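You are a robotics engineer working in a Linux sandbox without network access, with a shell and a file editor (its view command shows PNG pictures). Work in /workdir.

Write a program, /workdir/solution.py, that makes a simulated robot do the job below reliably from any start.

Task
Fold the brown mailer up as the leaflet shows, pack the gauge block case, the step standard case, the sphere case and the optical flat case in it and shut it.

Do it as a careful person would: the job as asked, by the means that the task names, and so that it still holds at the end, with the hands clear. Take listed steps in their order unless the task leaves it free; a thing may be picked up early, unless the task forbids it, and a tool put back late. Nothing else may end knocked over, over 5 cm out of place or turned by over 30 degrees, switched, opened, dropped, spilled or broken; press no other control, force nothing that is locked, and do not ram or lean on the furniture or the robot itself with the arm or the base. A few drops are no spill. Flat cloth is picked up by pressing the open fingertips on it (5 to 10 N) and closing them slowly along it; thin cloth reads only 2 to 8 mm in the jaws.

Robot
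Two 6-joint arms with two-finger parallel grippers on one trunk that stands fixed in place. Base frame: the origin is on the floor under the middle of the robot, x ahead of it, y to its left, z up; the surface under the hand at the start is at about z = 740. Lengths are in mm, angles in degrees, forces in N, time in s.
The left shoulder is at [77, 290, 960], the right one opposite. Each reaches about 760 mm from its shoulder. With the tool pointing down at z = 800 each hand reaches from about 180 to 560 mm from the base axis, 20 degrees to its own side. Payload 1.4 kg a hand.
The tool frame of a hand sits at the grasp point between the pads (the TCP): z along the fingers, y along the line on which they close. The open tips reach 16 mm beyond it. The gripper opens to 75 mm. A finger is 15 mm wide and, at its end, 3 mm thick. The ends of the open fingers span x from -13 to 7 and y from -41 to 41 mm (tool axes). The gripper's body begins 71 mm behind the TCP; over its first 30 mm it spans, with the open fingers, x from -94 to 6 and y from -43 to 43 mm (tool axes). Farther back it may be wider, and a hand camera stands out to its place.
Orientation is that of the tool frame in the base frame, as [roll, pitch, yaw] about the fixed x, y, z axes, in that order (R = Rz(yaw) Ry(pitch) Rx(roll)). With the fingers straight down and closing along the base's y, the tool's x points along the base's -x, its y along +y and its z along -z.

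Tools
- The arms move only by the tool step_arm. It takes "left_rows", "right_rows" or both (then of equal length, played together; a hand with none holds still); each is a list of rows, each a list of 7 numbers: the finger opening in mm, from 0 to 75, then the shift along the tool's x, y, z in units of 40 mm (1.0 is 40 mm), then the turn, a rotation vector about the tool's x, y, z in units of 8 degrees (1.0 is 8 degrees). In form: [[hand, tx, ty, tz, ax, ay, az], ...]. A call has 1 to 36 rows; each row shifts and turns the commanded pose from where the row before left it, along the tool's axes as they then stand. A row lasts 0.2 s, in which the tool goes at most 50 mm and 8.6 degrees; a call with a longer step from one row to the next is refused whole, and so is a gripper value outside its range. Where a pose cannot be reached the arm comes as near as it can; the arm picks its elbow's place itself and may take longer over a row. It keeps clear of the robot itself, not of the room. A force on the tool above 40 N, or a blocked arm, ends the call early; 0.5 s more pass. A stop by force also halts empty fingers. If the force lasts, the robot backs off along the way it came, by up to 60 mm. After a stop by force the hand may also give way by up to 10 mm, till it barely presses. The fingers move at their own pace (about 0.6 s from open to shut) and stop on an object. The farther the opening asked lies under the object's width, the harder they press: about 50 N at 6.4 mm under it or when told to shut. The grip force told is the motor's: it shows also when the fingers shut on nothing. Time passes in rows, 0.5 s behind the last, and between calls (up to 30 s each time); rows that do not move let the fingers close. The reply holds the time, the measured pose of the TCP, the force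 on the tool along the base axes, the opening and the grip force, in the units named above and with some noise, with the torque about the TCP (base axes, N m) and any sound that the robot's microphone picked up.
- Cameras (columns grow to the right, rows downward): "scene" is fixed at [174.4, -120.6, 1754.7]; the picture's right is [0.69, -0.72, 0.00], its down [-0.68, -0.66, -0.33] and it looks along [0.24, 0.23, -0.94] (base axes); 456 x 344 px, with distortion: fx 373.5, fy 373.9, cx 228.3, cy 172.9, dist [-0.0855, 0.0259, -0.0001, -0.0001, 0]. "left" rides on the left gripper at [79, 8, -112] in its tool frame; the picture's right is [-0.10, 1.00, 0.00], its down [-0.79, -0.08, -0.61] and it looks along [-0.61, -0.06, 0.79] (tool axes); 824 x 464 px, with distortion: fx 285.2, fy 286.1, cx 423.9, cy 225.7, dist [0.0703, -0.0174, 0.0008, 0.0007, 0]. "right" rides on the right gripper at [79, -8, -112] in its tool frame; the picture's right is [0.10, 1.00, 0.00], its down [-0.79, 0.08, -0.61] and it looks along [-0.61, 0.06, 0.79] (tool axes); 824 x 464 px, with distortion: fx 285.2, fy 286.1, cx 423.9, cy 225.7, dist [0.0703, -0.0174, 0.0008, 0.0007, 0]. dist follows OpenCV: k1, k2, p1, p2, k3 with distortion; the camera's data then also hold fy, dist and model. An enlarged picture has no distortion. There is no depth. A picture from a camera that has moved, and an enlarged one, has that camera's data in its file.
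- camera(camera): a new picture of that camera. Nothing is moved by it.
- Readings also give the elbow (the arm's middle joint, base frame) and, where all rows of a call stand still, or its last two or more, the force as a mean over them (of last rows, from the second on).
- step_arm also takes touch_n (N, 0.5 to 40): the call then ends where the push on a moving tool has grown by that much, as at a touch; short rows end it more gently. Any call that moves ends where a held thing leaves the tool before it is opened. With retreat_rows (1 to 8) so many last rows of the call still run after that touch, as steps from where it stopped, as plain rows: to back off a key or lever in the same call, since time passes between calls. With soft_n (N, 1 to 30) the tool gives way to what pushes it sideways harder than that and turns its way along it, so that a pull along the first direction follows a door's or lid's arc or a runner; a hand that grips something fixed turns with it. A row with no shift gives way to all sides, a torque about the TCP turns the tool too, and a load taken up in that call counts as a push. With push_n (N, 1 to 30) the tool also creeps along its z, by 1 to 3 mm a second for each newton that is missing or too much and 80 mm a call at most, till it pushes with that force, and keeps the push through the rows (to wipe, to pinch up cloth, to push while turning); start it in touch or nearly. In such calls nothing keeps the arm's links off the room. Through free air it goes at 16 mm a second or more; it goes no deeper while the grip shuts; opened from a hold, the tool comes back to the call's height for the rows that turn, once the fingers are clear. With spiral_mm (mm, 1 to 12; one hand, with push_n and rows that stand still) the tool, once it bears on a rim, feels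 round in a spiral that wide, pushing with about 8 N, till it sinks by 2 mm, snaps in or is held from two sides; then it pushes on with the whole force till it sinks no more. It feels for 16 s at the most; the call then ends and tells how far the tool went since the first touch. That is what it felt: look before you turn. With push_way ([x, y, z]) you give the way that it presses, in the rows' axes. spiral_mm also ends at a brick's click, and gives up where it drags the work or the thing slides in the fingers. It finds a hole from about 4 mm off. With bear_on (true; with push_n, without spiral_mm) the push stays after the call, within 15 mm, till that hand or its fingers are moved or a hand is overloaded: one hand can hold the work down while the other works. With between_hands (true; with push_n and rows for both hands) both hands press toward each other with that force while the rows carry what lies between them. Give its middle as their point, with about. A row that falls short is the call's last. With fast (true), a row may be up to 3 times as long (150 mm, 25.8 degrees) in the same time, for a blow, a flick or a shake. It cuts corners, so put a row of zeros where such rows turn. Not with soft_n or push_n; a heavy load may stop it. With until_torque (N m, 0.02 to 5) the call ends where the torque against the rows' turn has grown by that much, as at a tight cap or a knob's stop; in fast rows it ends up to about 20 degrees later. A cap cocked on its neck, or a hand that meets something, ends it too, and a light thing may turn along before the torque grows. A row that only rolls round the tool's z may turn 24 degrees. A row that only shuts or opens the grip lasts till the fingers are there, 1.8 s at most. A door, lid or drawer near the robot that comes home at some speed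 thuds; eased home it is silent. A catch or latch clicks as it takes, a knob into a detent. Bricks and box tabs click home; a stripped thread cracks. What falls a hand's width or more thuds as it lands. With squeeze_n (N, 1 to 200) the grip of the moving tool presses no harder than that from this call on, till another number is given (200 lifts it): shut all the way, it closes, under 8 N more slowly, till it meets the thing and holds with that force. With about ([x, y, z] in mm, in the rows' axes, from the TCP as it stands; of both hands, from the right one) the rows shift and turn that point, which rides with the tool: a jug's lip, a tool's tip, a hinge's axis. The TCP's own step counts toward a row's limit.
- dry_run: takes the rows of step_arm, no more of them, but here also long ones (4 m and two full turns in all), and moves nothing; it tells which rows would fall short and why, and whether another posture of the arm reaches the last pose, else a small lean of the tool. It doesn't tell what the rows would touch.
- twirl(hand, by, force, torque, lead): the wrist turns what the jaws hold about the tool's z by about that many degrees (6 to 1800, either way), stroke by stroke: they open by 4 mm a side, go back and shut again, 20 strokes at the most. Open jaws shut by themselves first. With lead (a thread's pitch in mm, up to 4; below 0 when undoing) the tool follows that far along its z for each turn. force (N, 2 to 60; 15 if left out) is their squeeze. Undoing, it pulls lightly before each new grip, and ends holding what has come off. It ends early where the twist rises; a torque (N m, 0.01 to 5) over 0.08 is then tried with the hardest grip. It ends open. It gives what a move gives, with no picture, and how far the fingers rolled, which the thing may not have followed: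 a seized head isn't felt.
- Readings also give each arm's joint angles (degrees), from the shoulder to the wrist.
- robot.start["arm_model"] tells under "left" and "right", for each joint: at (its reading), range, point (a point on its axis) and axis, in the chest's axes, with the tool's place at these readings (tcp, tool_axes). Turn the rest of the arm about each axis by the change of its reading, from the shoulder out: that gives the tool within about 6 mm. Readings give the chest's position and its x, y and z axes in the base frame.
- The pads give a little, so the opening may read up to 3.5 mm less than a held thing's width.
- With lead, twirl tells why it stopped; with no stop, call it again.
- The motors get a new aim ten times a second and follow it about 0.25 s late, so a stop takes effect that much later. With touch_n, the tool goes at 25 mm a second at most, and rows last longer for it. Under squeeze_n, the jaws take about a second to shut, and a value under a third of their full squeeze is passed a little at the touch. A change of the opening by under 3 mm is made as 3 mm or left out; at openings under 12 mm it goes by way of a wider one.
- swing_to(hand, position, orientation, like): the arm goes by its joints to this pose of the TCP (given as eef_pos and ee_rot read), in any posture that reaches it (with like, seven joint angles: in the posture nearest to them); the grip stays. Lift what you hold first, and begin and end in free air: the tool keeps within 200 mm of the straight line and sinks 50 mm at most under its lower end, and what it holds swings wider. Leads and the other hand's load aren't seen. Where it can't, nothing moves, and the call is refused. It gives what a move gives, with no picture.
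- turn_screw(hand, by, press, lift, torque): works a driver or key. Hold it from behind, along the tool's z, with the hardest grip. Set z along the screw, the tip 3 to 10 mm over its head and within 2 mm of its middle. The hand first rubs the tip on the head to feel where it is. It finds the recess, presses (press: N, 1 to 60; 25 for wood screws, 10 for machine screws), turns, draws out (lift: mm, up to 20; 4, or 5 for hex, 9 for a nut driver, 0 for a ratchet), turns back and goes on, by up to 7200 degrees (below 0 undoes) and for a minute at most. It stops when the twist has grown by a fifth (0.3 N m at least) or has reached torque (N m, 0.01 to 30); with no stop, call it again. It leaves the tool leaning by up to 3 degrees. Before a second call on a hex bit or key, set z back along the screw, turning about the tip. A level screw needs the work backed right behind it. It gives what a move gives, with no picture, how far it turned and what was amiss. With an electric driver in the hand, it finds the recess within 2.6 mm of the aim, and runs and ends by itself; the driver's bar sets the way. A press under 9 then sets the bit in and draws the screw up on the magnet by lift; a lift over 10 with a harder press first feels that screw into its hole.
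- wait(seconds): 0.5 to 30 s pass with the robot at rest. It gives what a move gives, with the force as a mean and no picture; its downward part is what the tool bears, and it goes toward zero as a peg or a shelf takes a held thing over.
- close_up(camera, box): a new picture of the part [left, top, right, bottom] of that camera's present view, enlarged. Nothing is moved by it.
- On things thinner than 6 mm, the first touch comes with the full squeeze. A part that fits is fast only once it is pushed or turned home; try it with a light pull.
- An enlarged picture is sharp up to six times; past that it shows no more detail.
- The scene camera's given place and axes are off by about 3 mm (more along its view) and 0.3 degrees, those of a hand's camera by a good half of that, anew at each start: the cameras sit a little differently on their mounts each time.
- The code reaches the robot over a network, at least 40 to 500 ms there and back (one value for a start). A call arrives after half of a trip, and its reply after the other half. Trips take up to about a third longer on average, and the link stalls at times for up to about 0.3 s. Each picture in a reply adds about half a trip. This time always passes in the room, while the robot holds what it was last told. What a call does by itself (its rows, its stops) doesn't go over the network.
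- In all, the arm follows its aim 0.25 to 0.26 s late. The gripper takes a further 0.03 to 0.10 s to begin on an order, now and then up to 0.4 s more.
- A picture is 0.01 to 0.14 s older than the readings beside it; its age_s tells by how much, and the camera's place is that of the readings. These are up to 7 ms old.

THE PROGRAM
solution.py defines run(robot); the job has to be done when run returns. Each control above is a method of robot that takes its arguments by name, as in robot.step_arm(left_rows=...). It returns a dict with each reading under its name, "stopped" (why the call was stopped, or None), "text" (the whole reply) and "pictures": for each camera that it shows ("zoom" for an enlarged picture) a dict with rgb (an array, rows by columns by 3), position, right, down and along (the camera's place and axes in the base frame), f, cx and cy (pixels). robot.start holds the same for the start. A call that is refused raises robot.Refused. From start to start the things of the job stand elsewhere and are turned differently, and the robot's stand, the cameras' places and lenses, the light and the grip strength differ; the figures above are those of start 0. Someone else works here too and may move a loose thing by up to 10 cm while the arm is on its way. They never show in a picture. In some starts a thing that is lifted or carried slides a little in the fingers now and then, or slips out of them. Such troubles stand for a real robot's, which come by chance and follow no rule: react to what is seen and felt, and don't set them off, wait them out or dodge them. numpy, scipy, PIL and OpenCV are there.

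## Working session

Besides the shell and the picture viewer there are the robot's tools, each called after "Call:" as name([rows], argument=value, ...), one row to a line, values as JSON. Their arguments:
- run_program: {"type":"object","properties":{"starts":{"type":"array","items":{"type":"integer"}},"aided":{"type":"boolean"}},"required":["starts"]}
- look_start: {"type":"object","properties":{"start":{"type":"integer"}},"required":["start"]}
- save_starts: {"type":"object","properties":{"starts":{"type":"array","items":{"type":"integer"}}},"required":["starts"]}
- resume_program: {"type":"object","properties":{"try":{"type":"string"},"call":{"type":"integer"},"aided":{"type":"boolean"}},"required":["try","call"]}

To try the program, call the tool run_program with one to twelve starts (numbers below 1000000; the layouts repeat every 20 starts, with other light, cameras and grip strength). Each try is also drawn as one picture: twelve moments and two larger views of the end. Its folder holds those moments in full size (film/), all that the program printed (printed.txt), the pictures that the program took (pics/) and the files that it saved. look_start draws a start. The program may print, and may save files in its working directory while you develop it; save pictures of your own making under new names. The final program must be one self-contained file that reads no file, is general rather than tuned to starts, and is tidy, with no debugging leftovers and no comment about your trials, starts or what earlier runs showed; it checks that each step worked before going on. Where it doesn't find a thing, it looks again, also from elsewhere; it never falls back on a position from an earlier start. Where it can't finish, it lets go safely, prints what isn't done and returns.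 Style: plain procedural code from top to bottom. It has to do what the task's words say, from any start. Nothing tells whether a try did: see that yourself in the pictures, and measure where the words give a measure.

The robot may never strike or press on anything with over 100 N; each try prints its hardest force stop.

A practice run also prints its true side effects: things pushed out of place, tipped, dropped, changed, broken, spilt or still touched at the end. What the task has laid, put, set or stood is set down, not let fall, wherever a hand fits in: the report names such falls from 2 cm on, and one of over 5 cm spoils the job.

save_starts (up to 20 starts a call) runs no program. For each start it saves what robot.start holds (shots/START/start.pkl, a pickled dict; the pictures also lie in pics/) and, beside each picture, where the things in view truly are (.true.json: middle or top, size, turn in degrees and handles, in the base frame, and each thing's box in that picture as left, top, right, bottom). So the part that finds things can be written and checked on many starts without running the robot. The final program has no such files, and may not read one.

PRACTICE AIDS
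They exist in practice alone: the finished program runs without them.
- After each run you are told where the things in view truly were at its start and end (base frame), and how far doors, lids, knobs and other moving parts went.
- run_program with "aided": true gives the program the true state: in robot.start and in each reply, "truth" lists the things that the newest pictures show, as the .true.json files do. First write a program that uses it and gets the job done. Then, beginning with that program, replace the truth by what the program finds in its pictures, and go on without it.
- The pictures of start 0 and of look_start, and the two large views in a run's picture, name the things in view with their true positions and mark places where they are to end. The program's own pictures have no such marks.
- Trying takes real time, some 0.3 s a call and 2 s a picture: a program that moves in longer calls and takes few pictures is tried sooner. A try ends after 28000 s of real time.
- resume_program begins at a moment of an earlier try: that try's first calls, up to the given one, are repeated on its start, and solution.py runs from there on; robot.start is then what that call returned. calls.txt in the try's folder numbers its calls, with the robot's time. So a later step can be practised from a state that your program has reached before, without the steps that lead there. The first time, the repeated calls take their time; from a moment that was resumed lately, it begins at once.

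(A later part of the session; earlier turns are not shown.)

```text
truly, at the end (base frame, mm): brown mailer right wall top middle [401.0, -103.0, 800.0], turned to 90.0 degrees (shut 90.0, open 0.0); brown mailer left wall top middle [403.0, 68.0, 800.0], turned to 82.3 degrees (shut 90.0, open 0.0); brown mailer right outer wall middle [401.0, -106.0, 771.0], turned to 89.5 degrees (shut 90.0, open 0.0); brown mailer right lid wing middle [402.0, -94.0, 776.0], turned to 92.0 degrees (shut 90.0, open 0.0); brown mailer right inner wall middle [401.0, -99.0, 771.0], turned to 89.3 degrees (shut 90.0, open 0.0); brown mailer left outer wall middle [403.0, 71.0, 771.0], turned to 89.6 degrees (shut 90.0, open 0.0); brown mailer left lid wing middle [404.0, 59.0, 776.0], turned to 90.4 degrees (shut 90.0, open 0.0); brown mailer left inner wall middle [403.0, 64.0, 772.0], turned to 96.9 degrees (shut 90.0, open 0.0); brown mailer lid middle [403.0, -17.0, 797.0], turned to 91.3 degrees (shut 90.0, open 0.0); blue lens middle [365.0, -420.0, 750.0], turned -90.0 degrees; red stop ring middle [445.0, -420.0, 750.0], turned -90.0 degrees; brown mailer front wall middle [348.0, -17.0, 770.0], turned to 89.2 degrees (shut 90.0, open 0.0); brown mailer tuck flap middle [351.0, -17.0, 769.0], turned to 88.3 degrees (shut 90.0, open 0.0); brown mailer back wall middle [456.0, -18.0, 771.0], turned to 91.3 degrees (shut 90.0, open 0.0); probe hood middle [535.0, -420.0, 772.0], turned -90.0 degrees; scratched gold lens middle [345.0, -500.0, 750.0], turned -90.0 degrees
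truly, parts that move: brown mailer left inner wall turns from 90 (shut) to 0 (open) degrees: 0 at the start, -8.5 to 110.5 on the way, 96.9 at the end; brown mailer left wall top turns from 90 (shut) to 0 (open) degrees: 0 at the start, -0.2 to 109 on the way, 82.3 at the end; brown mailer left front ear turns from 90 (shut) to 0 (open) degrees: -0 at the start, -8.9 to 147.1 on the way, 89.5 at the end; brown mailer left outer wall turns from 90 (shut) to 0 (open) degrees: -0 at the start, -0 to 90.4 on the way, 89.6 at the end; brown mailer right front ear turns from 90 (shut) to 0 (open) degrees: -0 at the start, -6.8 to 153.3 on the way, 89.5 at the end; brown mailer right outer wall turns from 90 (shut) to 0 (open) degrees: -0 at the start, -0.1 to 91.4 on the way, 89.5 at the end; brown mailer right wall top turns from 90 (shut) to 0 (open) degrees: 0 at the start, -0.4 to 99 on the way, 90 at the end; brown mailer right inner wall turns from 90 (shut) to 0 (open) degrees: 0 at the start, -5 to 113 on the way, 89.3 at the end
 STOPPED 441 stopped in row 3 (right hand): the held thing left the tool; the commanded pose is now the measured one
 STOPPED 583 stopped in row 4 (right hand): the held thing left the tool; the commanded pose is now the measured one
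 STOPPED 788 stopped in row 2 (left hand): the held thing left the tool; the commanded pose is now the measured one
DONE 0@0 1@52 2@135 3@221 4@264 5@348 6@401 7@486 8@543 9@571 10@627 11@654 12@683 13@744 14@771

start 37: the program ran to its end; ended at 1523 s after 800 calls; force stops 0; side effects: none; picture: runs/089_start37/film.png
truly, at the start (base frame, mm): brown mailer middle [342.0, 90.0, 741.0], turned -83.0 degrees; gauge block case middle [590.0, 280.0, 750.0], turned -38.0 degrees; brown mailer inside top [346.0, 90.0, 743.0], turned -83.0 degrees; step standard case middle [491.0, 400.0, 749.0], turned -18.0 degrees; sphere case middle [268.0, -329.0, 752.0], turned -117.0 degrees; optical flat case middle [379.0, -175.0, 749.0], turned 3.0 degrees; brown mailer right wall top middle [362.0, -59.0, 741.0], turned to 0.0 degrees (shut 90.0, open 0.0); brown mailer right inner wall middle [366.0, -90.0, 741.0], turned to 0.0 degrees (shut 90.0, open 0.0); brown mailer right outer wall middle [358.0, -27.0, 741.0], turned to -0.0 degrees (shut 90.0, open 0.0); brown mailer left wall top middle [323.0, 238.0, 741.0], turned to 0.0 degrees (shut 90.0, open 0.0); brown mailer left inner wall middle [319.0, 270.0, 741.0], turned to 0.0 degrees (shut 90.0, open 0.0); brown mailer right front ear middle [276.0, -29.0, 741.0], turned to -0.0 degrees (shut 90.0, open 0.0); brown mailer left back ear middle [409.0, 208.0, 741.0], turned to 0.0 degrees (shut 90.0, open 0.0); brown mailer left outer wall middle [327.0, 206.0, 741.0], turned to -0.0 degrees (shut 90.0, open 0.0); brown mailer right back ear middle [437.0, -7.0, 741.0], turned to 0.0 degrees (shut 90.0, open 0.0); brown mailer left lid wing middle [493.0, 209.0, 741.0], turned to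 0.0 degrees (shut 90.0, open 0.0)
truly, at the end (base frame, mm): brown mailer left wall top middle [415.0, 83.0, 800.0], turned to 81.5 degrees (shut 90.0, open 0.0); brown mailer right wall top middle [417.0, -88.0, 800.0], turned to 82.5 degrees (shut 90.0, open 0.0); brown mailer left outer wall middle [415.0, 86.0, 771.0], turned to 89.6 degrees (shut 90.0, open 0.0); brown mailer right outer wall middle [417.0, -91.0, 771.0], turned to 89.6 degrees (shut 90.0, open 0.0); brown mailer left lid wing middle [416.0, 74.0, 776.0], turned to 91.9 degrees (shut 90.0, open 0.0); brown mailer left inner wall middle [415.0, 79.0, 772.0], turned to 97.7 degrees (shut 90.0, open 0.0); brown mailer right lid wing middle [417.0, -79.0, 776.0], turned to 91.7 degrees (shut 90.0, open 0.0); brown mailer right inner wall middle [417.0, -84.0, 772.0], turned to 96.8 degrees (shut 90.0, open 0.0); brown mailer lid middle [416.0, -2.0, 797.0], turned to 91.4 degrees (shut 90.0, open 0.0); brown mailer front wall middle [361.0, -3.0, 770.0], turned to 89.3 degrees (shut 90.0, open 0.0); brown mailer tuck flap middle [364.0, -3.0, 769.0], turned to 88.2 degrees (shut 90.0, open 0.0); probe hood middle [485.0, -420.0, 772.0], turned -90.0 degrees; red stop ring middle [395.0, -420.0, 750.0], turned -90.0 degrees; brown mailer back wall middle [469.0, -2.0, 771.0], turned to 91.2 degrees (shut 90.0, open 0.0); blue lens middle [315.0, -420.0, 750.0], turned -90.0 degrees; leaflet middle [748.0, 87.0, 873.0], turned -90.0 degrees
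truly, parts that move: brown mailer right wall top turns from 90 (shut) to 0 (open) degrees: 0 at the start, -0.2 to 102.2 on the way, 82.5 at the end; brown mailer right inner wall turns from 90 (shut) to 0 (open) degrees: 0 at the start, -0.2 to 111 on the way, 96.8 at the end; brown mailer right outer wall turns from 90 (shut) to 0 (open) degrees: -0 at the start, -0.1 to 91.4 on the way, 89.6 at the end; brown mailer left wall top turns from 90 (shut) to 0 (open) degrees: 0 at the start, -0.3 to 103.3 on the way, 81.5 at the end; brown mailer left inner wall turns from 90 (shut) to 0 (open) degrees: 0 at the start, -9.6 to 111 on the way, 97.7 at the end; brown mailer right front ear turns from 90 (shut) to 0 (open) degrees: -0 at the start, -7.3 to 150.7 on the way, 89.5 at the end; brown mailer left back ear turns from 90 (shut) to 0 (open) degrees: 0 at the start, -12.1 to 156.1 on the way, 89.5 at the end; brown mailer left outer wall turns from 90 (shut) to 0 (open) degrees: -0 at the start, -0 to 90.4 on the way, 89.6 at the end
 STOPPED 432 stopped in row 1 (right hand): the held thing left the tool; the commanded pose is now the measured one
 STOPPED 455 stopped in row 3 (right hand): the held thing left the tool; the commanded pose is now the measured one
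DONE 0@0 1@48 2@155 3@208 4@254 5@341 6@395 7@480 8@545 9@571 10@619 11@647 12@673 13@733 14@761

start 48: the program ran to its end; ended at 1606 s after 755 calls; force stops 0; side effects: none; picture: runs/089_start48/film.png
truly, at the start (base frame, mm): brown mailer middle [328.0, 13.0, 741.0], turned -88.0 degrees; gauge block case middle [274.0, 300.0, 750.0], turned -75.0 degrees; brown mailer inside top [332.0, 13.0, 743.0], turned -88.0 degrees; step standard case middle [441.0, 192.0, 749.0], turned 39.0 degrees; sphere case middle [314.0, -247.0, 752.0], turned -170.0 degrees; optical flat case middle [588.0, -173.0, 749.0], turned -3.0 degrees; brown mailer right wall top middle [332.0, -137.0, 741.0], turned to 0.0 degrees (shut 90.0, open 0.0); brown mailer right outer wall middle [332.0, -105.0, 741.0], turned to -0.0 degrees (shut 90.0, open 0.0); brown mailer right inner wall middle [333.0, -169.0, 741.0], turned to 0.0 degrees (shut 90.0, open 0.0); brown mailer right front ear middle [250.0, -98.0, 741.0], turned to -0.0 degrees (shut 90.0, open 0.0); brown mailer right back ear middle [413.0, -94.0, 741.0], turned to 0.0 degrees (shut 90.0, open 0.0); brown mailer front wall middle [246.0, 10.0, 741.0], turned to 0.0 degrees (shut 90.0, open 0.0); brown mailer left wall top middle [324.0, 162.0, 741.0], turned to 0.0 degrees (shut 90.0, open 0.0); brown mailer left inner wall middle [323.0, 194.0, 741.0], turned to 0.0 degrees (shut 90.0, open 0.0); brown mailer back wall middle [411.0, 15.0, 741.0], turned to -0.0 degrees (shut 90.0, open 0.0); brown mailer left outer wall middle [325.0, 130.0, 741.0], turned to -0.0 degrees (shut 90.0, open 0.0)
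truly, at the end (base frame, mm): brown mailer right wall top middle [405.0, -101.0, 800.0], turned to 82.6 degrees (shut 90.0, open 0.0); brown mailer left wall top middle [405.0, 70.0, 800.0], turned to 83.7 degrees (shut 90.0, open 0.0); brown mailer right outer wall middle [405.0, -104.0, 771.0], turned to 89.6 degrees (shut 90.0, open 0.0); brown mailer right lid wing middle [406.0, -92.0, 776.0], turned to 90.6 degrees (shut 90.0, open 0.0); brown mailer right inner wall middle [405.0, -97.0, 772.0], turned to 96.7 degrees (shut 90.0, open 0.0); brown mailer left outer wall middle [405.0, 73.0, 771.0], turned to 89.5 degrees (shut 90.0, open 0.0); brown mailer left lid wing middle [406.0, 62.0, 776.0], turned to 89.0 degrees (shut 90.0, open 0.0); brown mailer left inner wall middle [405.0, 66.0, 772.0], turned to 95.6 degrees (shut 90.0, open 0.0); brown mailer lid middle [406.0, -15.0, 797.0], turned to 91.3 degrees (shut 90.0, open 0.0); brown mailer front wall middle [351.0, -15.0, 770.0], turned to 89.2 degrees (shut 90.0, open 0.0); brown mailer tuck flap middle [354.0, -15.0, 769.0], turned to 88.3 degrees (shut 90.0, open 0.0); brown mailer back wall middle [459.0, -15.0, 771.0], turned to 91.3 degrees (shut 90.0, open 0.0); red stop ring middle [395.0, -470.0, 750.0], turned -90.0 degrees; probe hood middle [485.0, -470.0, 772.0], turned -90.0 degrees; leaflet middle [746.0, 10.0, 873.0], turned -90.0 degrees
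truly, parts that move: brown mailer right wall top turns from 90 (shut) to 0 (open) degrees: 0 at the start, -0.4 to 102.4 on the way, 82.6 at the end; brown mailer right outer wall turns from 90 (shut) to 0 (open) degrees: -0 at the start, -0.1 to 91.1 on the way, 89.6 at the end; brown mailer right inner wall turns from 90 (shut) to 0 (open) degrees: 0 at the start, -6.3 to 111 on the way, 96.7 at the end; brown mailer right front ear turns from 90 (shut) to 0 (open) degrees: -0 at the start, -7.9 to 151.4 on the way, 89.5 at the end; brown mailer right back ear turns from 90 (shut) to 0 (open) degrees: 0 at the start, -1.1 to 147.4 on the way, 89.5 at the end; brown mailer front wall turns from 90 (shut) to 0 (open) degrees: 0 at the start, 0 to 138.6 on the way, 89.2 at the end; brown mailer left wall top turns from 90 (shut) to 0 (open) degrees: 0 at the start, -0.2 to 105.2 on the way, 83.7 at the end; brown mailer left inner wall turns from 90 (shut) to 0 (open) degrees: 0 at the start, -8 to 109.7 on the way, 95.6 at the end
 STOPPED 729 stopped in row 2 (left hand): the held thing left the tool; the commanded pose is now the measured one
 STOPPED 732 stopped in row 1 (left hand): the held thing left the tool; the commanded pose is now the measured one
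DONE 0@0 1@46 2@137 3@208 4@254 5@337 6@390 7@457 8@512 9@536 10@580 11@607 12@631 13@684 14@710

start 49: the program ran to its end; ended at 1477 s after 805 calls; force stops 1, the hardest at 40 N; side effects: none; picture: runs/089_start49/film.png
truly, at the start (base frame, mm): brown mailer middle [457.0, 136.0, 741.0], turned -85.0 degrees; gauge block case middle [460.0, 476.0, 750.0], turned -59.0 degrees; brown mailer inside top [461.0, 137.0, 743.0], turned -85.0 degrees; step standard case middle [346.0, 323.0, 749.0], turned -115.0 degrees; sphere case middle [537.0, -274.0, 752.0], turned -94.0 degrees; optical flat case middle [463.0, -247.0, 749.0], turned -160.0 degrees; scratched gold lens middle [395.0, -450.0, 750.0], turned -90.0 degrees; brown mailer left front ear middle [366.0, 238.0, 741.0], turned to -0.0 degrees (shut 90.0, open 0.0); blue lens middle [415.0, -370.0, 750.0], turned -90.0 degrees; brown mailer front wall middle [374.0, 129.0, 741.0], turned to 0.0 degrees (shut 90.0, open 0.0); brown mailer left outer wall middle [447.0, 253.0, 741.0], turned to -0.0 degrees (shut 90.0, open 0.0); brown mailer left wall top middle [444.0, 286.0, 741.0], turned to 0.0 degrees (shut 90.0, open 0.0); red stop ring middle [495.0, -370.0, 750.0], turned -90.0 degrees; brown mailer left inner wall middle [441.0, 317.0, 741.0], turned to 0.0 degrees (shut 90.0, open 0.0); probe hood middle [585.0, -370.0, 772.0], turned -90.0 degrees; brown mailer left back ear middle [529.0, 251.0, 741.0], turned to 0.0 degrees (shut 90.0, open 0.0)
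truly, at the end (base frame, mm): brown mailer left wall top middle [415.0, 73.0, 800.0], turned to 82.7 degrees (shut 90.0, open 0.0); brown mailer right wall top middle [404.0, -97.0, 800.0], turned to 83.2 degrees (shut 90.0, open 0.0); brown mailer left outer wall middle [415.0, 76.0, 771.0], turned to 89.6 degrees (shut 90.0, open 0.0); brown mailer right outer wall middle [404.0, -101.0, 771.0], turned to 89.6 degrees (shut 90.0, open 0.0); brown mailer left inner wall middle [414.0, 69.0, 772.0], turned to 96.5 degrees (shut 90.0, open 0.0); brown mailer right inner wall middle [404.0, -94.0, 772.0], turned to 96.7 degrees (shut 90.0, open 0.0); brown mailer left lid wing middle [415.0, 63.0, 776.0], turned to 94.9 degrees (shut 90.0, open 0.0); brown mailer right lid wing middle [405.0, -88.0, 776.0], turned to 93.8 degrees (shut 90.0, open 0.0); blue lens middle [415.0, -370.0, 750.0], turned -90.0 degrees; brown mailer lid middle [410.0, -12.0, 797.0], turned to 91.4 degrees (shut 90.0, open 0.0); red stop ring middle [495.0, -370.0, 750.0], turned -90.0 degrees; brown mailer front wall middle [355.0, -9.0, 770.0], turned to 89.3 degrees (shut 90.0, open 0.0); brown mailer tuck flap middle [358.0, -9.0, 769.0], turned to 88.1 degrees (shut 90.0, open 0.0); brown mailer back wall middle [463.0, -16.0, 771.0], turned to 91.1 degrees (shut 90.0, open 0.0); scratched gold lens middle [395.0, -450.0, 750.0], turned -90.0 degrees; probe hood middle [585.0, -370.0, 772.0], turned -90.0 degrees
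truly, parts that move: brown mailer left front ear turns from 90 (shut) to 0 (open) degrees: -0 at the start, -9.2 to 150.8 on the way, 89.5 at the end; brown mailer front wall turns from 90 (shut) to 0 (open) degrees: 0 at the start, 0 to 138 on the way, 89.3 at the end; brown mailer left outer wall turns from 90 (shut) to 0 (open) degrees: -0 at the start, -0 to 90.4 on the way, 89.6 at the end; brown mailer left wall top turns from 90 (shut) to 0 (open) degrees: 0 at the start, -0.4 to 108.3 on the way, 82.7 at the end; brown mailer left inner wall turns from 90 (shut) to 0 (open) degrees: 0 at the start, -9.5 to 110.7 on the way, 96.5 at the end; brown mailer left back ear turns from 90 (shut) to 0 (open) degrees: 0 at the start, -11.2 to 148.9 on the way, 89.5 at the end; brown mailer back wall turns from 90 (shut) to 0 (open) degrees: -0 at the start, -0.1 to 139.6 on the way, 91.1 at the end; brown mailer left lid wing turns from 90 (shut) to 0 (open) degrees: 0 at the start, 0 to 158.9 on the way, 94.9 at the end
 STOPPED 433 stopped in row 1 (left hand): the force on the tool passed its limit at 40 N (the readings are from after the 
 STOPPED 473 stopped in row 2 (right hand): the held thing left the tool; the commanded pose is now the measured one
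 STOPPED 558 stopped in row 4 (left hand): the held thing left the tool; the commanded pose is now the measured one
DONE 0@0 1@44 2@150 3@221 4@264 5@331 6@395 7@498 8@550 9@599 10@624 11@652 12@679 13@738 14@768

start 50: the program ran to its end; ended at 1595 s after 876 calls; force stops 0; side effects: none; picture: runs/089_start50/film.png
truly, at the start (base frame, mm): brown mailer middle [424.0, 30.0, 741.0], turned -80.0 degrees; gauge block case middle [631.0, 236.0, 750.0], turned -62.0 degrees; brown mailer inside top [427.0, 31.0, 743.0], turned -80.0 degrees; step standard case middle [306.0, 332.0, 749.0], turned 140.0 degrees; sphere case middle [413.0, -259.0, 752.0], turned -95.0 degrees; optical flat case middle [300.0, -187.0, 749.0], turned -97.0 degrees; brown mailer right front ear middle [362.0, -91.0, 741.0], turned to -0.0 degrees (shut 90.0, open 0.0); brown mailer front wall middle [342.0, 16.0, 741.0], turned to 0.0 degrees (shut 90.0, open 0.0); brown mailer left front ear middle [324.0, 123.0, 741.0], turned to -0.0 degrees (shut 90.0, open 0.0); brown mailer left wall top middle [397.0, 178.0, 741.0], turned to 0.0 degrees (shut 90.0, open 0.0); brown mailer left inner wall middle [392.0, 209.0, 741.0], turned to 0.0 degrees (shut 90.0, open 0.0); brown mailer left outer wall middle [403.0, 146.0, 741.0], turned to -0.0 degrees (shut 90.0, open 0.0); brown mailer right outer wall middle [444.0, -85.0, 741.0], turned to -0.0 degrees (shut 90.0, open 0.0); brown mailer right wall top middle [450.0, -117.0, 741.0], turned to 0.0 degrees (shut 90.0, open 0.0); brown mailer right inner wall middle [455.0, -149.0, 741.0], turned to 0.0 degrees (shut 90.0, open 0.0); brown mailer left back ear middle [485.0, 152.0, 741.0], turned to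 0.0 degrees (shut 90.0, open 0.0)
truly, at the end (base frame, mm): brown mailer left wall top middle [399.0, 84.0, 800.0], turned to 86.3 degrees (shut 90.0, open 0.0); brown mailer right wall top middle [400.0, -87.0, 800.0], turned to 81.2 degrees (shut 90.0, open 0.0); brown mailer left outer wall middle [399.0, 87.0, 771.0], turned to 89.5 degrees (shut 90.0, open 0.0); brown mailer left lid wing middle [400.0, 75.0, 776.0], turned to 91.6 degrees (shut 90.0, open 0.0); brown mailer left inner wall middle [399.0, 80.0, 771.0], turned to 93.0 degrees (shut 90.0, open 0.0); brown mailer right outer wall middle [400.0, -90.0, 771.0], turned to 89.6 degrees (shut 90.0, open 0.0); brown mailer right lid wing middle [401.0, -79.0, 776.0], turned to 89.0 degrees (shut 90.0, open 0.0); brown mailer right inner wall middle [400.0, -83.0, 772.0], turned to 98.0 degrees (shut 90.0, open 0.0); brown mailer lid middle [400.0, -2.0, 797.0], turned to 91.2 degrees (shut 90.0, open 0.0); brown mailer front wall middle [345.0, -2.0, 770.0], turned to 89.1 degrees (shut 90.0, open 0.0); brown mailer tuck flap middle [348.0, -2.0, 769.0], turned to 88.3 degrees (shut 90.0, open 0.0); blue lens middle [365.0, -420.0, 750.0], turned -90.0 degrees; brown mailer back wall middle [453.0, -1.0, 771.0], turned to 91.3 degrees (shut 90.0, open 0.0); red stop ring middle [445.0, -420.0, 750.0], turned -90.0 degrees; probe hood middle [535.0, -420.0, 772.0], turned -90.0 degrees
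truly, parts that move: brown mailer right front ear turns from 90 (shut) to 0 (open) degrees: -0 at the start, -6.5 to 149.3 on the way, 89.5 at the end; brown mailer front wall turns from 90 (shut) to 0 (open) degrees: 0 at the start, 0 to 138.1 on the way, 89.1 at the end; brown mailer left front ear turns from 90 (shut) to 0 (open) degrees: -0 at the start, -9.1 to 149.3 on the way, 89.5 at the end; brown mailer left wall top turns from 90 (shut) to 0 (open) degrees: 0 at the start, -0.2 to 103.9 on the way, 86.3 at the end; brown mailer left inner wall turns from 90 (shut) to 0 (open) degrees: 0 at the start, -8.5 to 107.2 on the way, 93 at the end; brown mailer left outer wall turns from 90 (shut) to 0 (open) degrees: -0 at the start, -0.1 to 90.4 on the way, 89.5 at the end; brown mailer right outer wall turns from 90 (shut) to 0 (open) degrees: -0 at the start, -0.1 to 90.5 on the way, 89.6 at the end; brown mailer right wall top turns from 90 (shut) to 0 (open) degrees: 0 at the start, -0.2 to 100.7 on the way, 81.2 at the end
 STOPPED 842 stopped in row 2 (left hand): the held thing left the tool; the commanded pose is now the measured one
DONE 0@0 1@50 2@179 3@275 4@321 5@405 6@474 7@567 8@624 9@650 10@677 11@705 12@732 13@793 14@822

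start 52: the program ran to its end; ended at 1658 s after 894 calls; force stops 0; side effects: none; picture: runs/089_start52/film.png
truly, at the start (base frame, mm): brown mailer middle [326.0, -17.0, 741.0], turned -67.0 degrees; gauge block case middle [500.0, 249.0, 750.0], turned 48.0 degrees; brown mailer inside top [330.0, -15.0, 743.0], turned -67.0 degrees; step standard case middle [277.0, 364.0, 749.0], turned 145.0 degrees; sphere case middle [554.0, -237.0, 752.0], turned -16.0 degrees; optical flat case middle [434.0, -262.0, 749.0], turned 52.0 degrees; brown mailer right front ear middle [293.0, -148.0, 741.0], turned to -0.0 degrees (shut 90.0, open 0.0); brown mailer right outer wall middle [371.0, -125.0, 741.0], turned to -0.0 degrees (shut 90.0, open 0.0); brown mailer right wall top middle [384.0, -155.0, 741.0], turned to 0.0 degrees (shut 90.0, open 0.0); brown mailer front wall middle [250.0, -49.0, 741.0], turned to 0.0 degrees (shut 90.0, open 0.0); brown mailer right inner wall middle [396.0, -184.0, 741.0], turned to 0.0 degrees (shut 90.0, open 0.0); brown mailer left inner wall middle [256.0, 151.0, 741.0], turned to 0.0 degrees (shut 90.0, open 0.0); brown mailer left wall top middle [268.0, 122.0, 741.0], turned to 0.0 degrees (shut 90.0, open 0.0); brown mailer left outer wall middle [281.0, 92.0, 741.0], turned to -0.0 degrees (shut 90.0, open 0.0); brown mailer right back ear middle [443.0, -86.0, 741.0], turned to 0.0 degrees (shut 90.0, open 0.0); brown mailer left back ear middle [359.0, 115.0, 741.0], turned to 0.0 degrees (shut 90.0, open 0.0)
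truly, at the end (base frame, mm): brown mailer right wall top middle [384.0, -86.0, 799.0], turned to 92.2 degrees (shut 90.0, open 0.0); brown mailer left wall top middle [388.0, 85.0, 800.0], turned to 88.5 degrees (shut 90.0, open 0.0); brown mailer right outer wall middle [384.0, -89.0, 771.0], turned to 89.5 degrees (shut 90.0, open 0.0); brown mailer right lid wing middle [385.0, -76.0, 776.0], turned to 95.2 degrees (shut 90.0, open 0.0); brown mailer right inner wall middle [384.0, -82.0, 771.0], turned to 87.1 degrees (shut 90.0, open 0.0); brown mailer left outer wall middle [388.0, 88.0, 771.0], turned to 89.5 degrees (shut 90.0, open 0.0); brown mailer left lid wing middle [388.0, 76.0, 776.0], turned to 92.0 degrees (shut 90.0, open 0.0); brown mailer left inner wall middle [388.0, 81.0, 771.0], turned to 90.8 degrees (shut 90.0, open 0.0); brown mailer lid middle [386.0, 0.0, 797.0], turned to 91.3 degrees (shut 90.0, open 0.0); brown mailer front wall middle [331.0, 1.0, 770.0], turned to 89.2 degrees (shut 90.0, open 0.0); brown mailer tuck flap middle [334.0, 1.0, 769.0], turned to 88.2 degrees (shut 90.0, open 0.0); brown mailer back wall middle [439.0, -2.0, 771.0], turned to 91.2 degrees (shut 90.0, open 0.0); red stop ring middle [395.0, -470.0, 750.0], turned -90.0 degrees; probe hood middle [485.0, -470.0, 772.0], turned -90.0 degrees
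truly, parts that move: brown mailer right front ear turns from 90 (shut) to 0 (open) degrees: -0 at the start, -6.3 to 156 on the way, 89.5 at the end; brown mailer right outer wall turns from 90 (shut) to 0 (open) degrees: -0 at the start, -0.1 to 91.5 on the way, 89.5 at the end; brown mailer right wall top turns from 90 (shut) to 0 (open) degrees: 0 at the start, -0.4 to 102 on the way, 92.2 at the end; brown mailer front wall turns from 90 (shut) to 0 (open) degrees: 0 at the start, 0 to 138 on the way, 89.2 at the end; brown mailer right inner wall turns from 90 (shut) to 0 (open) degrees: 0 at the start, -9.3 to 111.8 on the way, 87.1 at the end; brown mailer left inner wall turns from 90 (shut) to 0 (open) degrees: 0 at the start, -8.4 to 105.8 on the way, 90.8 at the end; brown mailer left wall top turns from 90 (shut) to 0 (open) degrees: 0 at the start, -0.3 to 104.4 on the way, 88.5 at the end; brown mailer left outer wall turns from 90 (shut) to 0 (open) degrees: -0 at the start, -0 to 90.4 on the way, 89.5 at the end
 STOPPED 485 stopped in row 5 (right hand): the held thing left the tool; the commanded pose is now the measured one
 STOPPED 739 stopped in row 2 (right hand): the arm was blocked (hand on something outside); the commanded pose is now the 
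DONE 0@0 1@42 2@131 3@227 4@284 5@368 6@421 7@504 8@556 9@580 10@606 11@634 12@661 13@721 14@805

start 53: the program ran to its end; ended at 1457 s after 785 calls; force stops 1, the hardest at 40 N; side effects: none; picture: runs/089_start53/film.png
truly, at the start (base frame, mm): brown mailer middle [435.0, 138.0, 741.0], turned -97.0 degrees; gauge block case middle [660.0, 283.0, 750.0], turned 143.0 degrees; brown mailer inside top [439.0, 137.0, 743.0], turned -97.0 degrees; step standard case middle [594.0, 370.0, 749.0], turned 40.0 degrees; sphere case middle [527.0, -215.0, 752.0], turned 65.0 degrees; optical flat case middle [548.0, -144.0, 749.0], turned -16.0 degrees; brown mailer left front ear middle [367.0, 256.0, 741.0], turned to -0.0 degrees (shut 90.0, open 0.0); brown mailer front wall middle [353.0, 148.0, 741.0], turned to 0.0 degrees (shut 90.0, open 0.0); brown mailer left outer wall middle [449.0, 254.0, 741.0], turned to -0.0 degrees (shut 90.0, open 0.0); brown mailer left wall top middle [453.0, 286.0, 741.0], turned to 0.0 degrees (shut 90.0, open 0.0); brown mailer left inner wall middle [457.0, 318.0, 741.0], turned to 0.0 degrees (shut 90.0, open 0.0); brown mailer right front ear middle [340.0, 40.0, 741.0], turned to -0.0 degrees (shut 90.0, open 0.0); scratched gold lens middle [395.0, -450.0, 750.0], turned -90.0 degrees; blue lens middle [415.0, -370.0, 750.0], turned -90.0 degrees; brown mailer left back ear middle [529.0, 235.0, 741.0], turned to 0.0 degrees (shut 90.0, open 0.0); brown mailer back wall middle [517.0, 127.0, 741.0], turned to -0.0 degrees (shut 90.0, open 0.0)
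truly, at the end (base frame, mm): brown mailer left wall top middle [424.0, 79.0, 800.0], turned to 88.6 degrees (shut 90.0, open 0.0); brown mailer right wall top middle [424.0, -91.0, 800.0], turned to 89.8 degrees (shut 90.0, open 0.0); brown mailer left outer wall middle [424.0, 82.0, 771.0], turned to 89.5 degrees (shut 90.0, open 0.0); brown mailer right outer wall middle [424.0, -95.0, 771.0], turned to 89.5 degrees (shut 90.0, open 0.0); brown mailer left lid wing middle [425.0, 71.0, 776.0], turned to 88.8 degrees (shut 90.0, open 0.0); brown mailer left inner wall middle [424.0, 75.0, 771.0], turned to 90.8 degrees (shut 90.0, open 0.0); brown mailer right lid wing middle [425.0, -82.0, 776.0], turned to 93.8 degrees (shut 90.0, open 0.0); brown mailer right inner wall middle [424.0, -88.0, 771.0], turned to 89.4 degrees (shut 90.0, open 0.0); blue lens middle [415.0, -370.0, 750.0], turned -90.0 degrees; brown mailer lid middle [425.0, -6.0, 797.0], turned to 91.3 degrees (shut 90.0, open 0.0); red stop ring middle [495.0, -370.0, 750.0], turned -90.0 degrees; brown mailer front wall middle [370.0, -6.0, 770.0], turned to 89.2 degrees (shut 90.0, open 0.0); brown mailer tuck flap middle [373.0, -6.0, 769.0], turned to 88.2 degrees (shut 90.0, open 0.0); brown mailer back wall middle [478.0, -6.0, 771.0], turned to 91.2 degrees (shut 90.0, open 0.0); probe hood middle [585.0, -370.0, 772.0], turned -90.0 degrees; scratched gold lens middle [395.0, -450.0, 750.0], turned -90.0 degrees
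truly, parts that move: brown mailer left front ear turns from 90 (shut) to 0 (open) degrees: -0 at the start, -9.2 to 148.1 on the way, 89.5 at the end; brown mailer front wall turns from 90 (shut) to 0 (open) degrees: 0 at the start, 0 to 137.9 on the way, 89.2 at the end; brown mailer left outer wall turns from 90 (shut) to 0 (open) degrees: -0 at the start, -0.1 to 90.4 on the way, 89.5 at the end; brown mailer left wall top turns from 90 (shut) to 0 (open) degrees: 0 at the start, -0.3 to 104.1 on the way, 88.6 at the end; brown mailer left inner wall turns from 90 (shut) to 0 (open) degrees: 0 at the start, -8.3 to 106.6 on the way, 90.8 at the end; brown mailer right front ear turns from 90 (shut) to 0 (open) degrees: -0 at the start, -6.2 to 151.7 on the way, 89.5 at the end; brown mailer left back ear turns from 90 (shut) to 0 (open) degrees: 0 at the start, -10.9 to 145.3 on the way, 89.5 at the end; brown mailer back wall turns from 90 (shut) to 0 (open) degrees: -0 at the start, -0 to 139.9 on the way, 91.2 at the end
 STOPPED 407 stopped in row 1 (left hand): the force on the tool passed its limit at 40 N (the readings are from after the 
 STOPPED 505 stopped in row 4 (left hand): the held thing left the tool; the commanded pose is now the measured one
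DONE 0@0 1@48 2@142 3@197 4@243 5@316 6@372 7@463 8@523 9@548 10@574 11@602 12@632 13@708 14@738

start 55: the program ran to its end; ended at 1338 s after 737 calls; force stops 0; side effects: none; picture: runs/089_start55/film.png
truly, at the start (base frame, mm): brown mailer middle [411.0, 53.0, 741.0], turned -100.0 degrees; gauge block case middle [491.0, 397.0, 750.0], turned 151.0 degrees; brown mailer inside top [415.0, 52.0, 743.0], turned -100.0 degrees; step standard case middle [605.0, 333.0, 749.0], turned -104.0 degrees; sphere case middle [565.0, -347.0, 752.0], turned 48.0 degrees; optical flat case middle [535.0, -230.0, 749.0], turned 142.0 degrees; scratched gold lens middle [395.0, -500.0, 750.0], turned -90.0 degrees; brown mailer left front ear middle [350.0, 174.0, 741.0], turned to -0.0 degrees (shut 90.0, open 0.0); brown mailer left outer wall middle [432.0, 169.0, 741.0], turned to -0.0 degrees (shut 90.0, open 0.0); brown mailer left wall top middle [437.0, 200.0, 741.0], turned to 0.0 degrees (shut 90.0, open 0.0); blue lens middle [415.0, -420.0, 750.0], turned -90.0 degrees; brown mailer front wall middle [329.0, 67.0, 741.0], turned to 0.0 degrees (shut 90.0, open 0.0); brown mailer left inner wall middle [443.0, 232.0, 741.0], turned to 0.0 degrees (shut 90.0, open 0.0); brown mailer left back ear middle [510.0, 145.0, 741.0], turned to 0.0 degrees (shut 90.0, open 0.0); red stop ring middle [495.0, -420.0, 750.0], turned -90.0 degrees; brown mailer back wall middle [493.0, 38.0, 741.0], turned to -0.0 degrees (shut 90.0, open 0.0)
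truly, at the end (base frame, mm): brown mailer right wall top middle [411.0, -78.0, 800.0], turned to 87.0 degrees (shut 90.0, open 0.0); brown mailer left wall top middle [410.0, 92.0, 800.0], turned to 81.2 degrees (shut 90.0, open 0.0); brown mailer right outer wall middle [411.0, -82.0, 771.0], turned to 89.6 degrees (shut 90.0, open 0.0); brown mailer right lid wing middle [412.0, -69.0, 776.0], turned to 92.5 degrees (shut 90.0, open 0.0); brown mailer right inner wall middle [411.0, -75.0, 771.0], turned to 93.1 degrees (shut 90.0, open 0.0); brown mailer left outer wall middle [410.0, 95.0, 771.0], turned to 89.6 degrees (shut 90.0, open 0.0); brown mailer left lid wing middle [411.0, 84.0, 776.0], turned to 89.0 degrees (shut 90.0, open 0.0); brown mailer left inner wall middle [410.0, 88.0, 772.0], turned to 98.0 degrees (shut 90.0, open 0.0); brown mailer lid middle [411.0, 7.0, 797.0], turned to 91.3 degrees (shut 90.0, open 0.0); brown mailer front wall middle [356.0, 7.0, 770.0], turned to 89.2 degrees (shut 90.0, open 0.0); brown mailer tuck flap middle [359.0, 7.0, 769.0], turned to 88.2 degrees (shut 90.0, open 0.0); brown mailer back wall middle [464.0, 7.0, 771.0], turned to 91.2 degrees (shut 90.0, open 0.0); blue lens middle [415.0, -420.0, 750.0], turned -90.0 degrees; red stop ring middle [495.0, -420.0, 750.0], turned -90.0 degrees; probe hood middle [585.0, -420.0, 772.0], turned -90.0 degrees; scratched gold lens middle [395.0, -500.0, 750.0], turned -90.0 degrees
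truly, parts that move: brown mailer left front ear turns from 90 (shut) to 0 (open) degrees: -0 at the start, -10 to 149.4 on the way, 89.5 at the end; brown mailer left outer wall turns from 90 (shut) to 0 (open) degrees: -0 at the start, -0 to 90.4 on the way, 89.6 at the end; brown mailer left wall top turns from 90 (shut) to 0 (open) degrees: 0 at the start, -0.2 to 99.6 on the way, 81.2 at the end; brown mailer front wall turns from 90 (shut) to 0 (open) degrees: 0 at the start, 0 to 138.9 on the way, 89.2 at the end; brown mailer left inner wall turns from 90 (shut) to 0 (open) degrees: 0 at the start, -8.6 to 110 on the way, 98 at the end; brown mailer left back ear turns from 90 (shut) to 0 (open) degrees: 0 at the start, -9.9 to 146.2 on the way, 89.5 at the end; brown mailer back wall turns from 90 (shut) to 0 (open) degrees: -0 at the start, -0 to 139.1 on the way, 91.2 at the end; brown mailer right inner wall turns from 90 (shut) to 0 (open) degrees: 0 at the start, -4.8 to 112.3 on the way, 93.1 at the end
 STOPPED 416 stopped in row 3 (right hand): the held thing left the tool; the commanded pose is now the measured one
DONE 0@0 1@52 2@137 3@194 4@239 5@308 6@361 7@435 8@492 9@517 10@543 11@571 12@599 13@658 14@700

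start 56: the program ran to its end; ended at 1492 s after 816 calls; force stops 0; side effects: none; picture: runs/089_start56/film.png
truly, at the start (base frame, mm): brown mailer middle [432.0, 112.0, 741.0], turned -112.0 degrees; gauge block case middle [475.0, 403.0, 750.0], turned 82.0 degrees; brown mailer inside top [436.0, 110.0, 743.0], turned -112.0 degrees; step standard case middle [320.0, 354.0, 749.0], turned 74.0 degrees; sphere case middle [535.0, -164.0, 752.0], turned 118.0 degrees; optical flat case middle [372.0, -219.0, 749.0], turned -36.0 degrees; brown mailer left front ear middle [397.0, 243.0, 741.0], turned to -0.0 degrees (shut 90.0, open 0.0); brown mailer front wall middle [355.0, 143.0, 741.0], turned to 0.0 degrees (shut 90.0, open 0.0); brown mailer left outer wall middle [476.0, 221.0, 741.0], turned to -0.0 degrees (shut 90.0, open 0.0); brown mailer left wall top middle [488.0, 251.0, 741.0], turned to 0.0 degrees (shut 90.0, open 0.0); brown mailer left inner wall middle [500.0, 280.0, 741.0], turned to 0.0 degrees (shut 90.0, open 0.0); brown mailer right inner wall middle [364.0, -57.0, 741.0], turned to 0.0 degrees (shut 90.0, open 0.0); brown mailer right wall top middle [376.0, -27.0, 741.0], turned to 0.0 degrees (shut 90.0, open 0.0); brown mailer right front ear middle [316.0, 42.0, 741.0], turned to -0.0 degrees (shut 90.0, open 0.0); brown mailer left back ear middle [548.0, 182.0, 741.0], turned to 0.0 degrees (shut 90.0, open 0.0); brown mailer right outer wall middle [388.0, 3.0, 741.0], turned to -0.0 degrees (shut 90.0, open 0.0)
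truly, at the end (base frame, mm): brown mailer left wall top middle [389.0, 89.0, 800.0], turned to 81.4 degrees (shut 90.0, open 0.0); brown mailer right wall top middle [394.0, -81.0, 800.0], turned to 87.9 degrees (shut 90.0, open 0.0); brown mailer left outer wall middle [389.0, 92.0, 771.0], turned to 89.6 degrees (shut 90.0, open 0.0); brown mailer left lid wing middle [390.0, 81.0, 776.0], turned to 89.0 degrees (shut 90.0, open 0.0); brown mailer left inner wall middle [389.0, 85.0, 772.0], turned to 97.8 degrees (shut 90.0, open 0.0); brown mailer right outer wall middle [394.0, -85.0, 771.0], turned to 89.5 degrees (shut 90.0, open 0.0); brown mailer right front ear middle [363.0, -82.0, 769.0], turned to 89.5 degrees (shut 90.0, open 0.0); brown mailer right lid wing middle [394.0, -72.0, 776.0], turned to 93.4 degrees (shut 90.0, open 0.0); brown mailer right inner wall middle [394.0, -78.0, 771.0], turned to 91.4 degrees (shut 90.0, open 0.0); brown mailer lid middle [392.0, 4.0, 797.0], turned to 91.2 degrees (shut 90.0, open 0.0); brown mailer back wall middle [445.0, 5.0, 771.0], turned to 91.3 degrees (shut 90.0, open 0.0); brown mailer tuck flap middle [340.0, 2.0, 769.0], turned to 88.3 degrees (shut 90.0, open 0.0); brown mailer front wall middle [337.0, 2.0, 770.0], turned to 89.1 degrees (shut 90.0, open 0.0); blue lens middle [365.0, -420.0, 750.0], turned -90.0 degrees; red stop ring middle [445.0, -420.0, 750.0], turned -90.0 degrees; probe hood middle [535.0, -420.0, 772.0], turned -90.0 degrees
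truly, parts that move: brown mailer left front ear turns from 90 (shut) to 0 (open) degrees: -0 at the start, -10.1 to 149.5 on the way, 89.5 at the end; brown mailer front wall turns from 90 (shut) to 0 (open) degrees: 0 at the start, 0 to 138.7 on the way, 89.1 at the end; brown mailer left outer wall turns from 90 (shut) to 0 (open) degrees: -0 at the start, -0.1 to 90.4 on the way, 89.6 at the end; brown mailer left wall top turns from 90 (shut) to 0 (open) degrees: 0 at the start, -0.1 to 101 on the way, 81.4 at the end; brown mailer left inner wall turns from 90 (shut) to 0 (open) degrees: 0 at the start, -9.2 to 108.6 on the way, 97.8 at the end; brown mailer right inner wall turns from 90 (shut) to 0 (open) degrees: 0 at the start, -0.2 to 111.2 on the way, 91.4 at the end; brown mailer right wall top turns from 90 (shut) to 0 (open) degrees: 0 at the start, -0.3 to 98.4 on the way, 87.9 at the end; brown mailer right front ear turns from 90 (shut) to 0 (open) degrees: -0 at the start, -7.9 to 150.9 on the way, 89.5 at the end
 STOPPED 447 stopped in row 1 (right hand): the held thing left the tool; the commanded pose is now the measured one
 STOPPED 469 stopped in row 3 (right hand): the held thing left the tool; the commanded pose is now the measured one
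 STOPPED 537 stopped in row 6 (left hand): the held thing left the tool; the commanded pose is now the measured one
 STOPPED 781 stopped in row 2 (left hand): the held thing left the tool; the commanded pose is now the measured one
DONE 0@0 1@52 2@179 3@235 4@283 5@364 6@414 7@499 8@555 9@599 10@624 11@647 12@675 13@738 14@764

start 43: the program ran to its end; ended at 1702 s after 806 calls; force stops 0; side effects: none; picture: runs/089_start43/film.png
truly, at the start (base frame, mm): brown mailer middle [445.0, 115.0, 741.0], turned -96.0 degrees; gauge block case middle [659.0, 395.0, 750.0], turned -16.0 degrees; brown mailer inside top [449.0, 115.0, 743.0], turned -96.0 degrees; step standard case middle [413.0, 425.0, 749.0], turned -99.0 degrees; sphere case middle [526.0, -109.0, 752.0], turned -178.0 degrees; optical flat case middle [415.0, -254.0, 749.0], turned -116.0 degrees; brown mailer right front ear middle [353.0, 16.0, 741.0], turned to -0.0 degrees (shut 90.0, open 0.0); brown mailer right wall top middle [429.0, -34.0, 741.0], turned to 0.0 degrees (shut 90.0, open 0.0); brown mailer left front ear middle [376.0, 232.0, 741.0], turned to -0.0 degrees (shut 90.0, open 0.0); brown mailer right inner wall middle [426.0, -66.0, 741.0], turned to 0.0 degrees (shut 90.0, open 0.0); brown mailer right outer wall middle [433.0, -2.0, 741.0], turned to -0.0 degrees (shut 90.0, open 0.0); brown mailer front wall middle [363.0, 124.0, 741.0], turned to 0.0 degrees (shut 90.0, open 0.0); brown mailer left outer wall middle [458.0, 232.0, 741.0], turned to -0.0 degrees (shut 90.0, open 0.0); brown mailer left wall top middle [461.0, 264.0, 741.0], turned to 0.0 degrees (shut 90.0, open 0.0); brown mailer left inner wall middle [465.0, 296.0, 741.0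], turned to 0.0 degrees (shut 90.0, open 0.0); brown mailer right back ear middle [515.0, -2.0, 741.0], turned to 0.0 degrees (shut 90.0, open 0.0)
truly, at the end (base frame, mm): brown mailer left wall top middle [407.0, 59.0, 800.0], turned to 89.6 degrees (shut 90.0, open 0.0); brown mailer right wall top middle [412.0, -111.0, 800.0], turned to 81.7 degrees (shut 90.0, open 0.0); brown mailer left outer wall middle [407.0, 62.0, 771.0], turned to 89.5 degrees (shut 90.0, open 0.0); brown mailer left lid wing middle [408.0, 50.0, 776.0], turned to 92.9 degrees (shut 90.0, open 0.0); brown mailer right outer wall middle [413.0, -115.0, 771.0], turned to 89.6 degrees (shut 90.0, open 0.0); brown mailer left inner wall middle [407.0, 55.0, 771.0], turned to 89.6 degrees (shut 90.0, open 0.0); brown mailer right lid wing middle [413.0, -103.0, 776.0], turned to 91.0 degrees (shut 90.0, open 0.0); brown mailer right inner wall middle [412.0, -107.0, 772.0], turned to 97.5 degrees (shut 90.0, open 0.0); blue lens middle [415.0, -370.0, 750.0], turned -90.0 degrees; brown mailer lid middle [410.0, -26.0, 797.0], turned to 91.3 degrees (shut 90.0, open 0.0); red stop ring middle [495.0, -370.0, 750.0], turned -90.0 degrees; brown mailer front wall middle [355.0, -28.0, 770.0], turned to 89.2 degrees (shut 90.0, open 0.0); brown mailer tuck flap middle [358.0, -28.0, 769.0], turned to 88.2 degrees (shut 90.0, open 0.0); brown mailer back wall middle [463.0, -24.0, 771.0], turned to 91.2 degrees (shut 90.0, open 0.0); scratched gold lens middle [395.0, -450.0, 750.0], turned -90.0 degrees; probe hood middle [585.0, -370.0, 772.0], turned -90.0 degrees
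truly, parts that move: brown mailer right front ear turns from 90 (shut) to 0 (open) degrees: -0 at the start, -7.1 to 152.6 on the way, 89.5 at the end; brown mailer right wall top turns from 90 (shut) to 0 (open) degrees: 0 at the start, -0.2 to 108.3 on the way, 81.7 at the end; brown mailer left front ear turns from 90 (shut) to 0 (open) degrees: -0 at the start, -9.6 to 151.8 on the way, 89.5 at the end; brown mailer right inner wall turns from 90 (shut) to 0 (open) degrees: 0 at the start, -10.5 to 111.3 on the way, 97.5 at the end; brown mailer right outer wall turns from 90 (shut) to 0 (open) degrees: -0 at the start, -0.1 to 91.2 on the way, 89.6 at the end; brown mailer front wall turns from 90 (shut) to 0 (open) degrees: 0 at the start, 0 to 138.2 on the way, 89.2 at the end; brown mailer left outer wall turns from 90 (shut) to 0 (open) degrees: -0 at the start, -0 to 90.4 on the way, 89.5 at the end; brown mailer left wall top turns from 90 (shut) to 0 (open) degrees: 0 at the start, -0.4 to 102.7 on the way, 89.6 at the end
DONE 0@0 1@50 2@178 3@255 4@303 5@373 6@435 7@506 8@561 9@588 10@614 11@642 12@672 13@733 14@760
```

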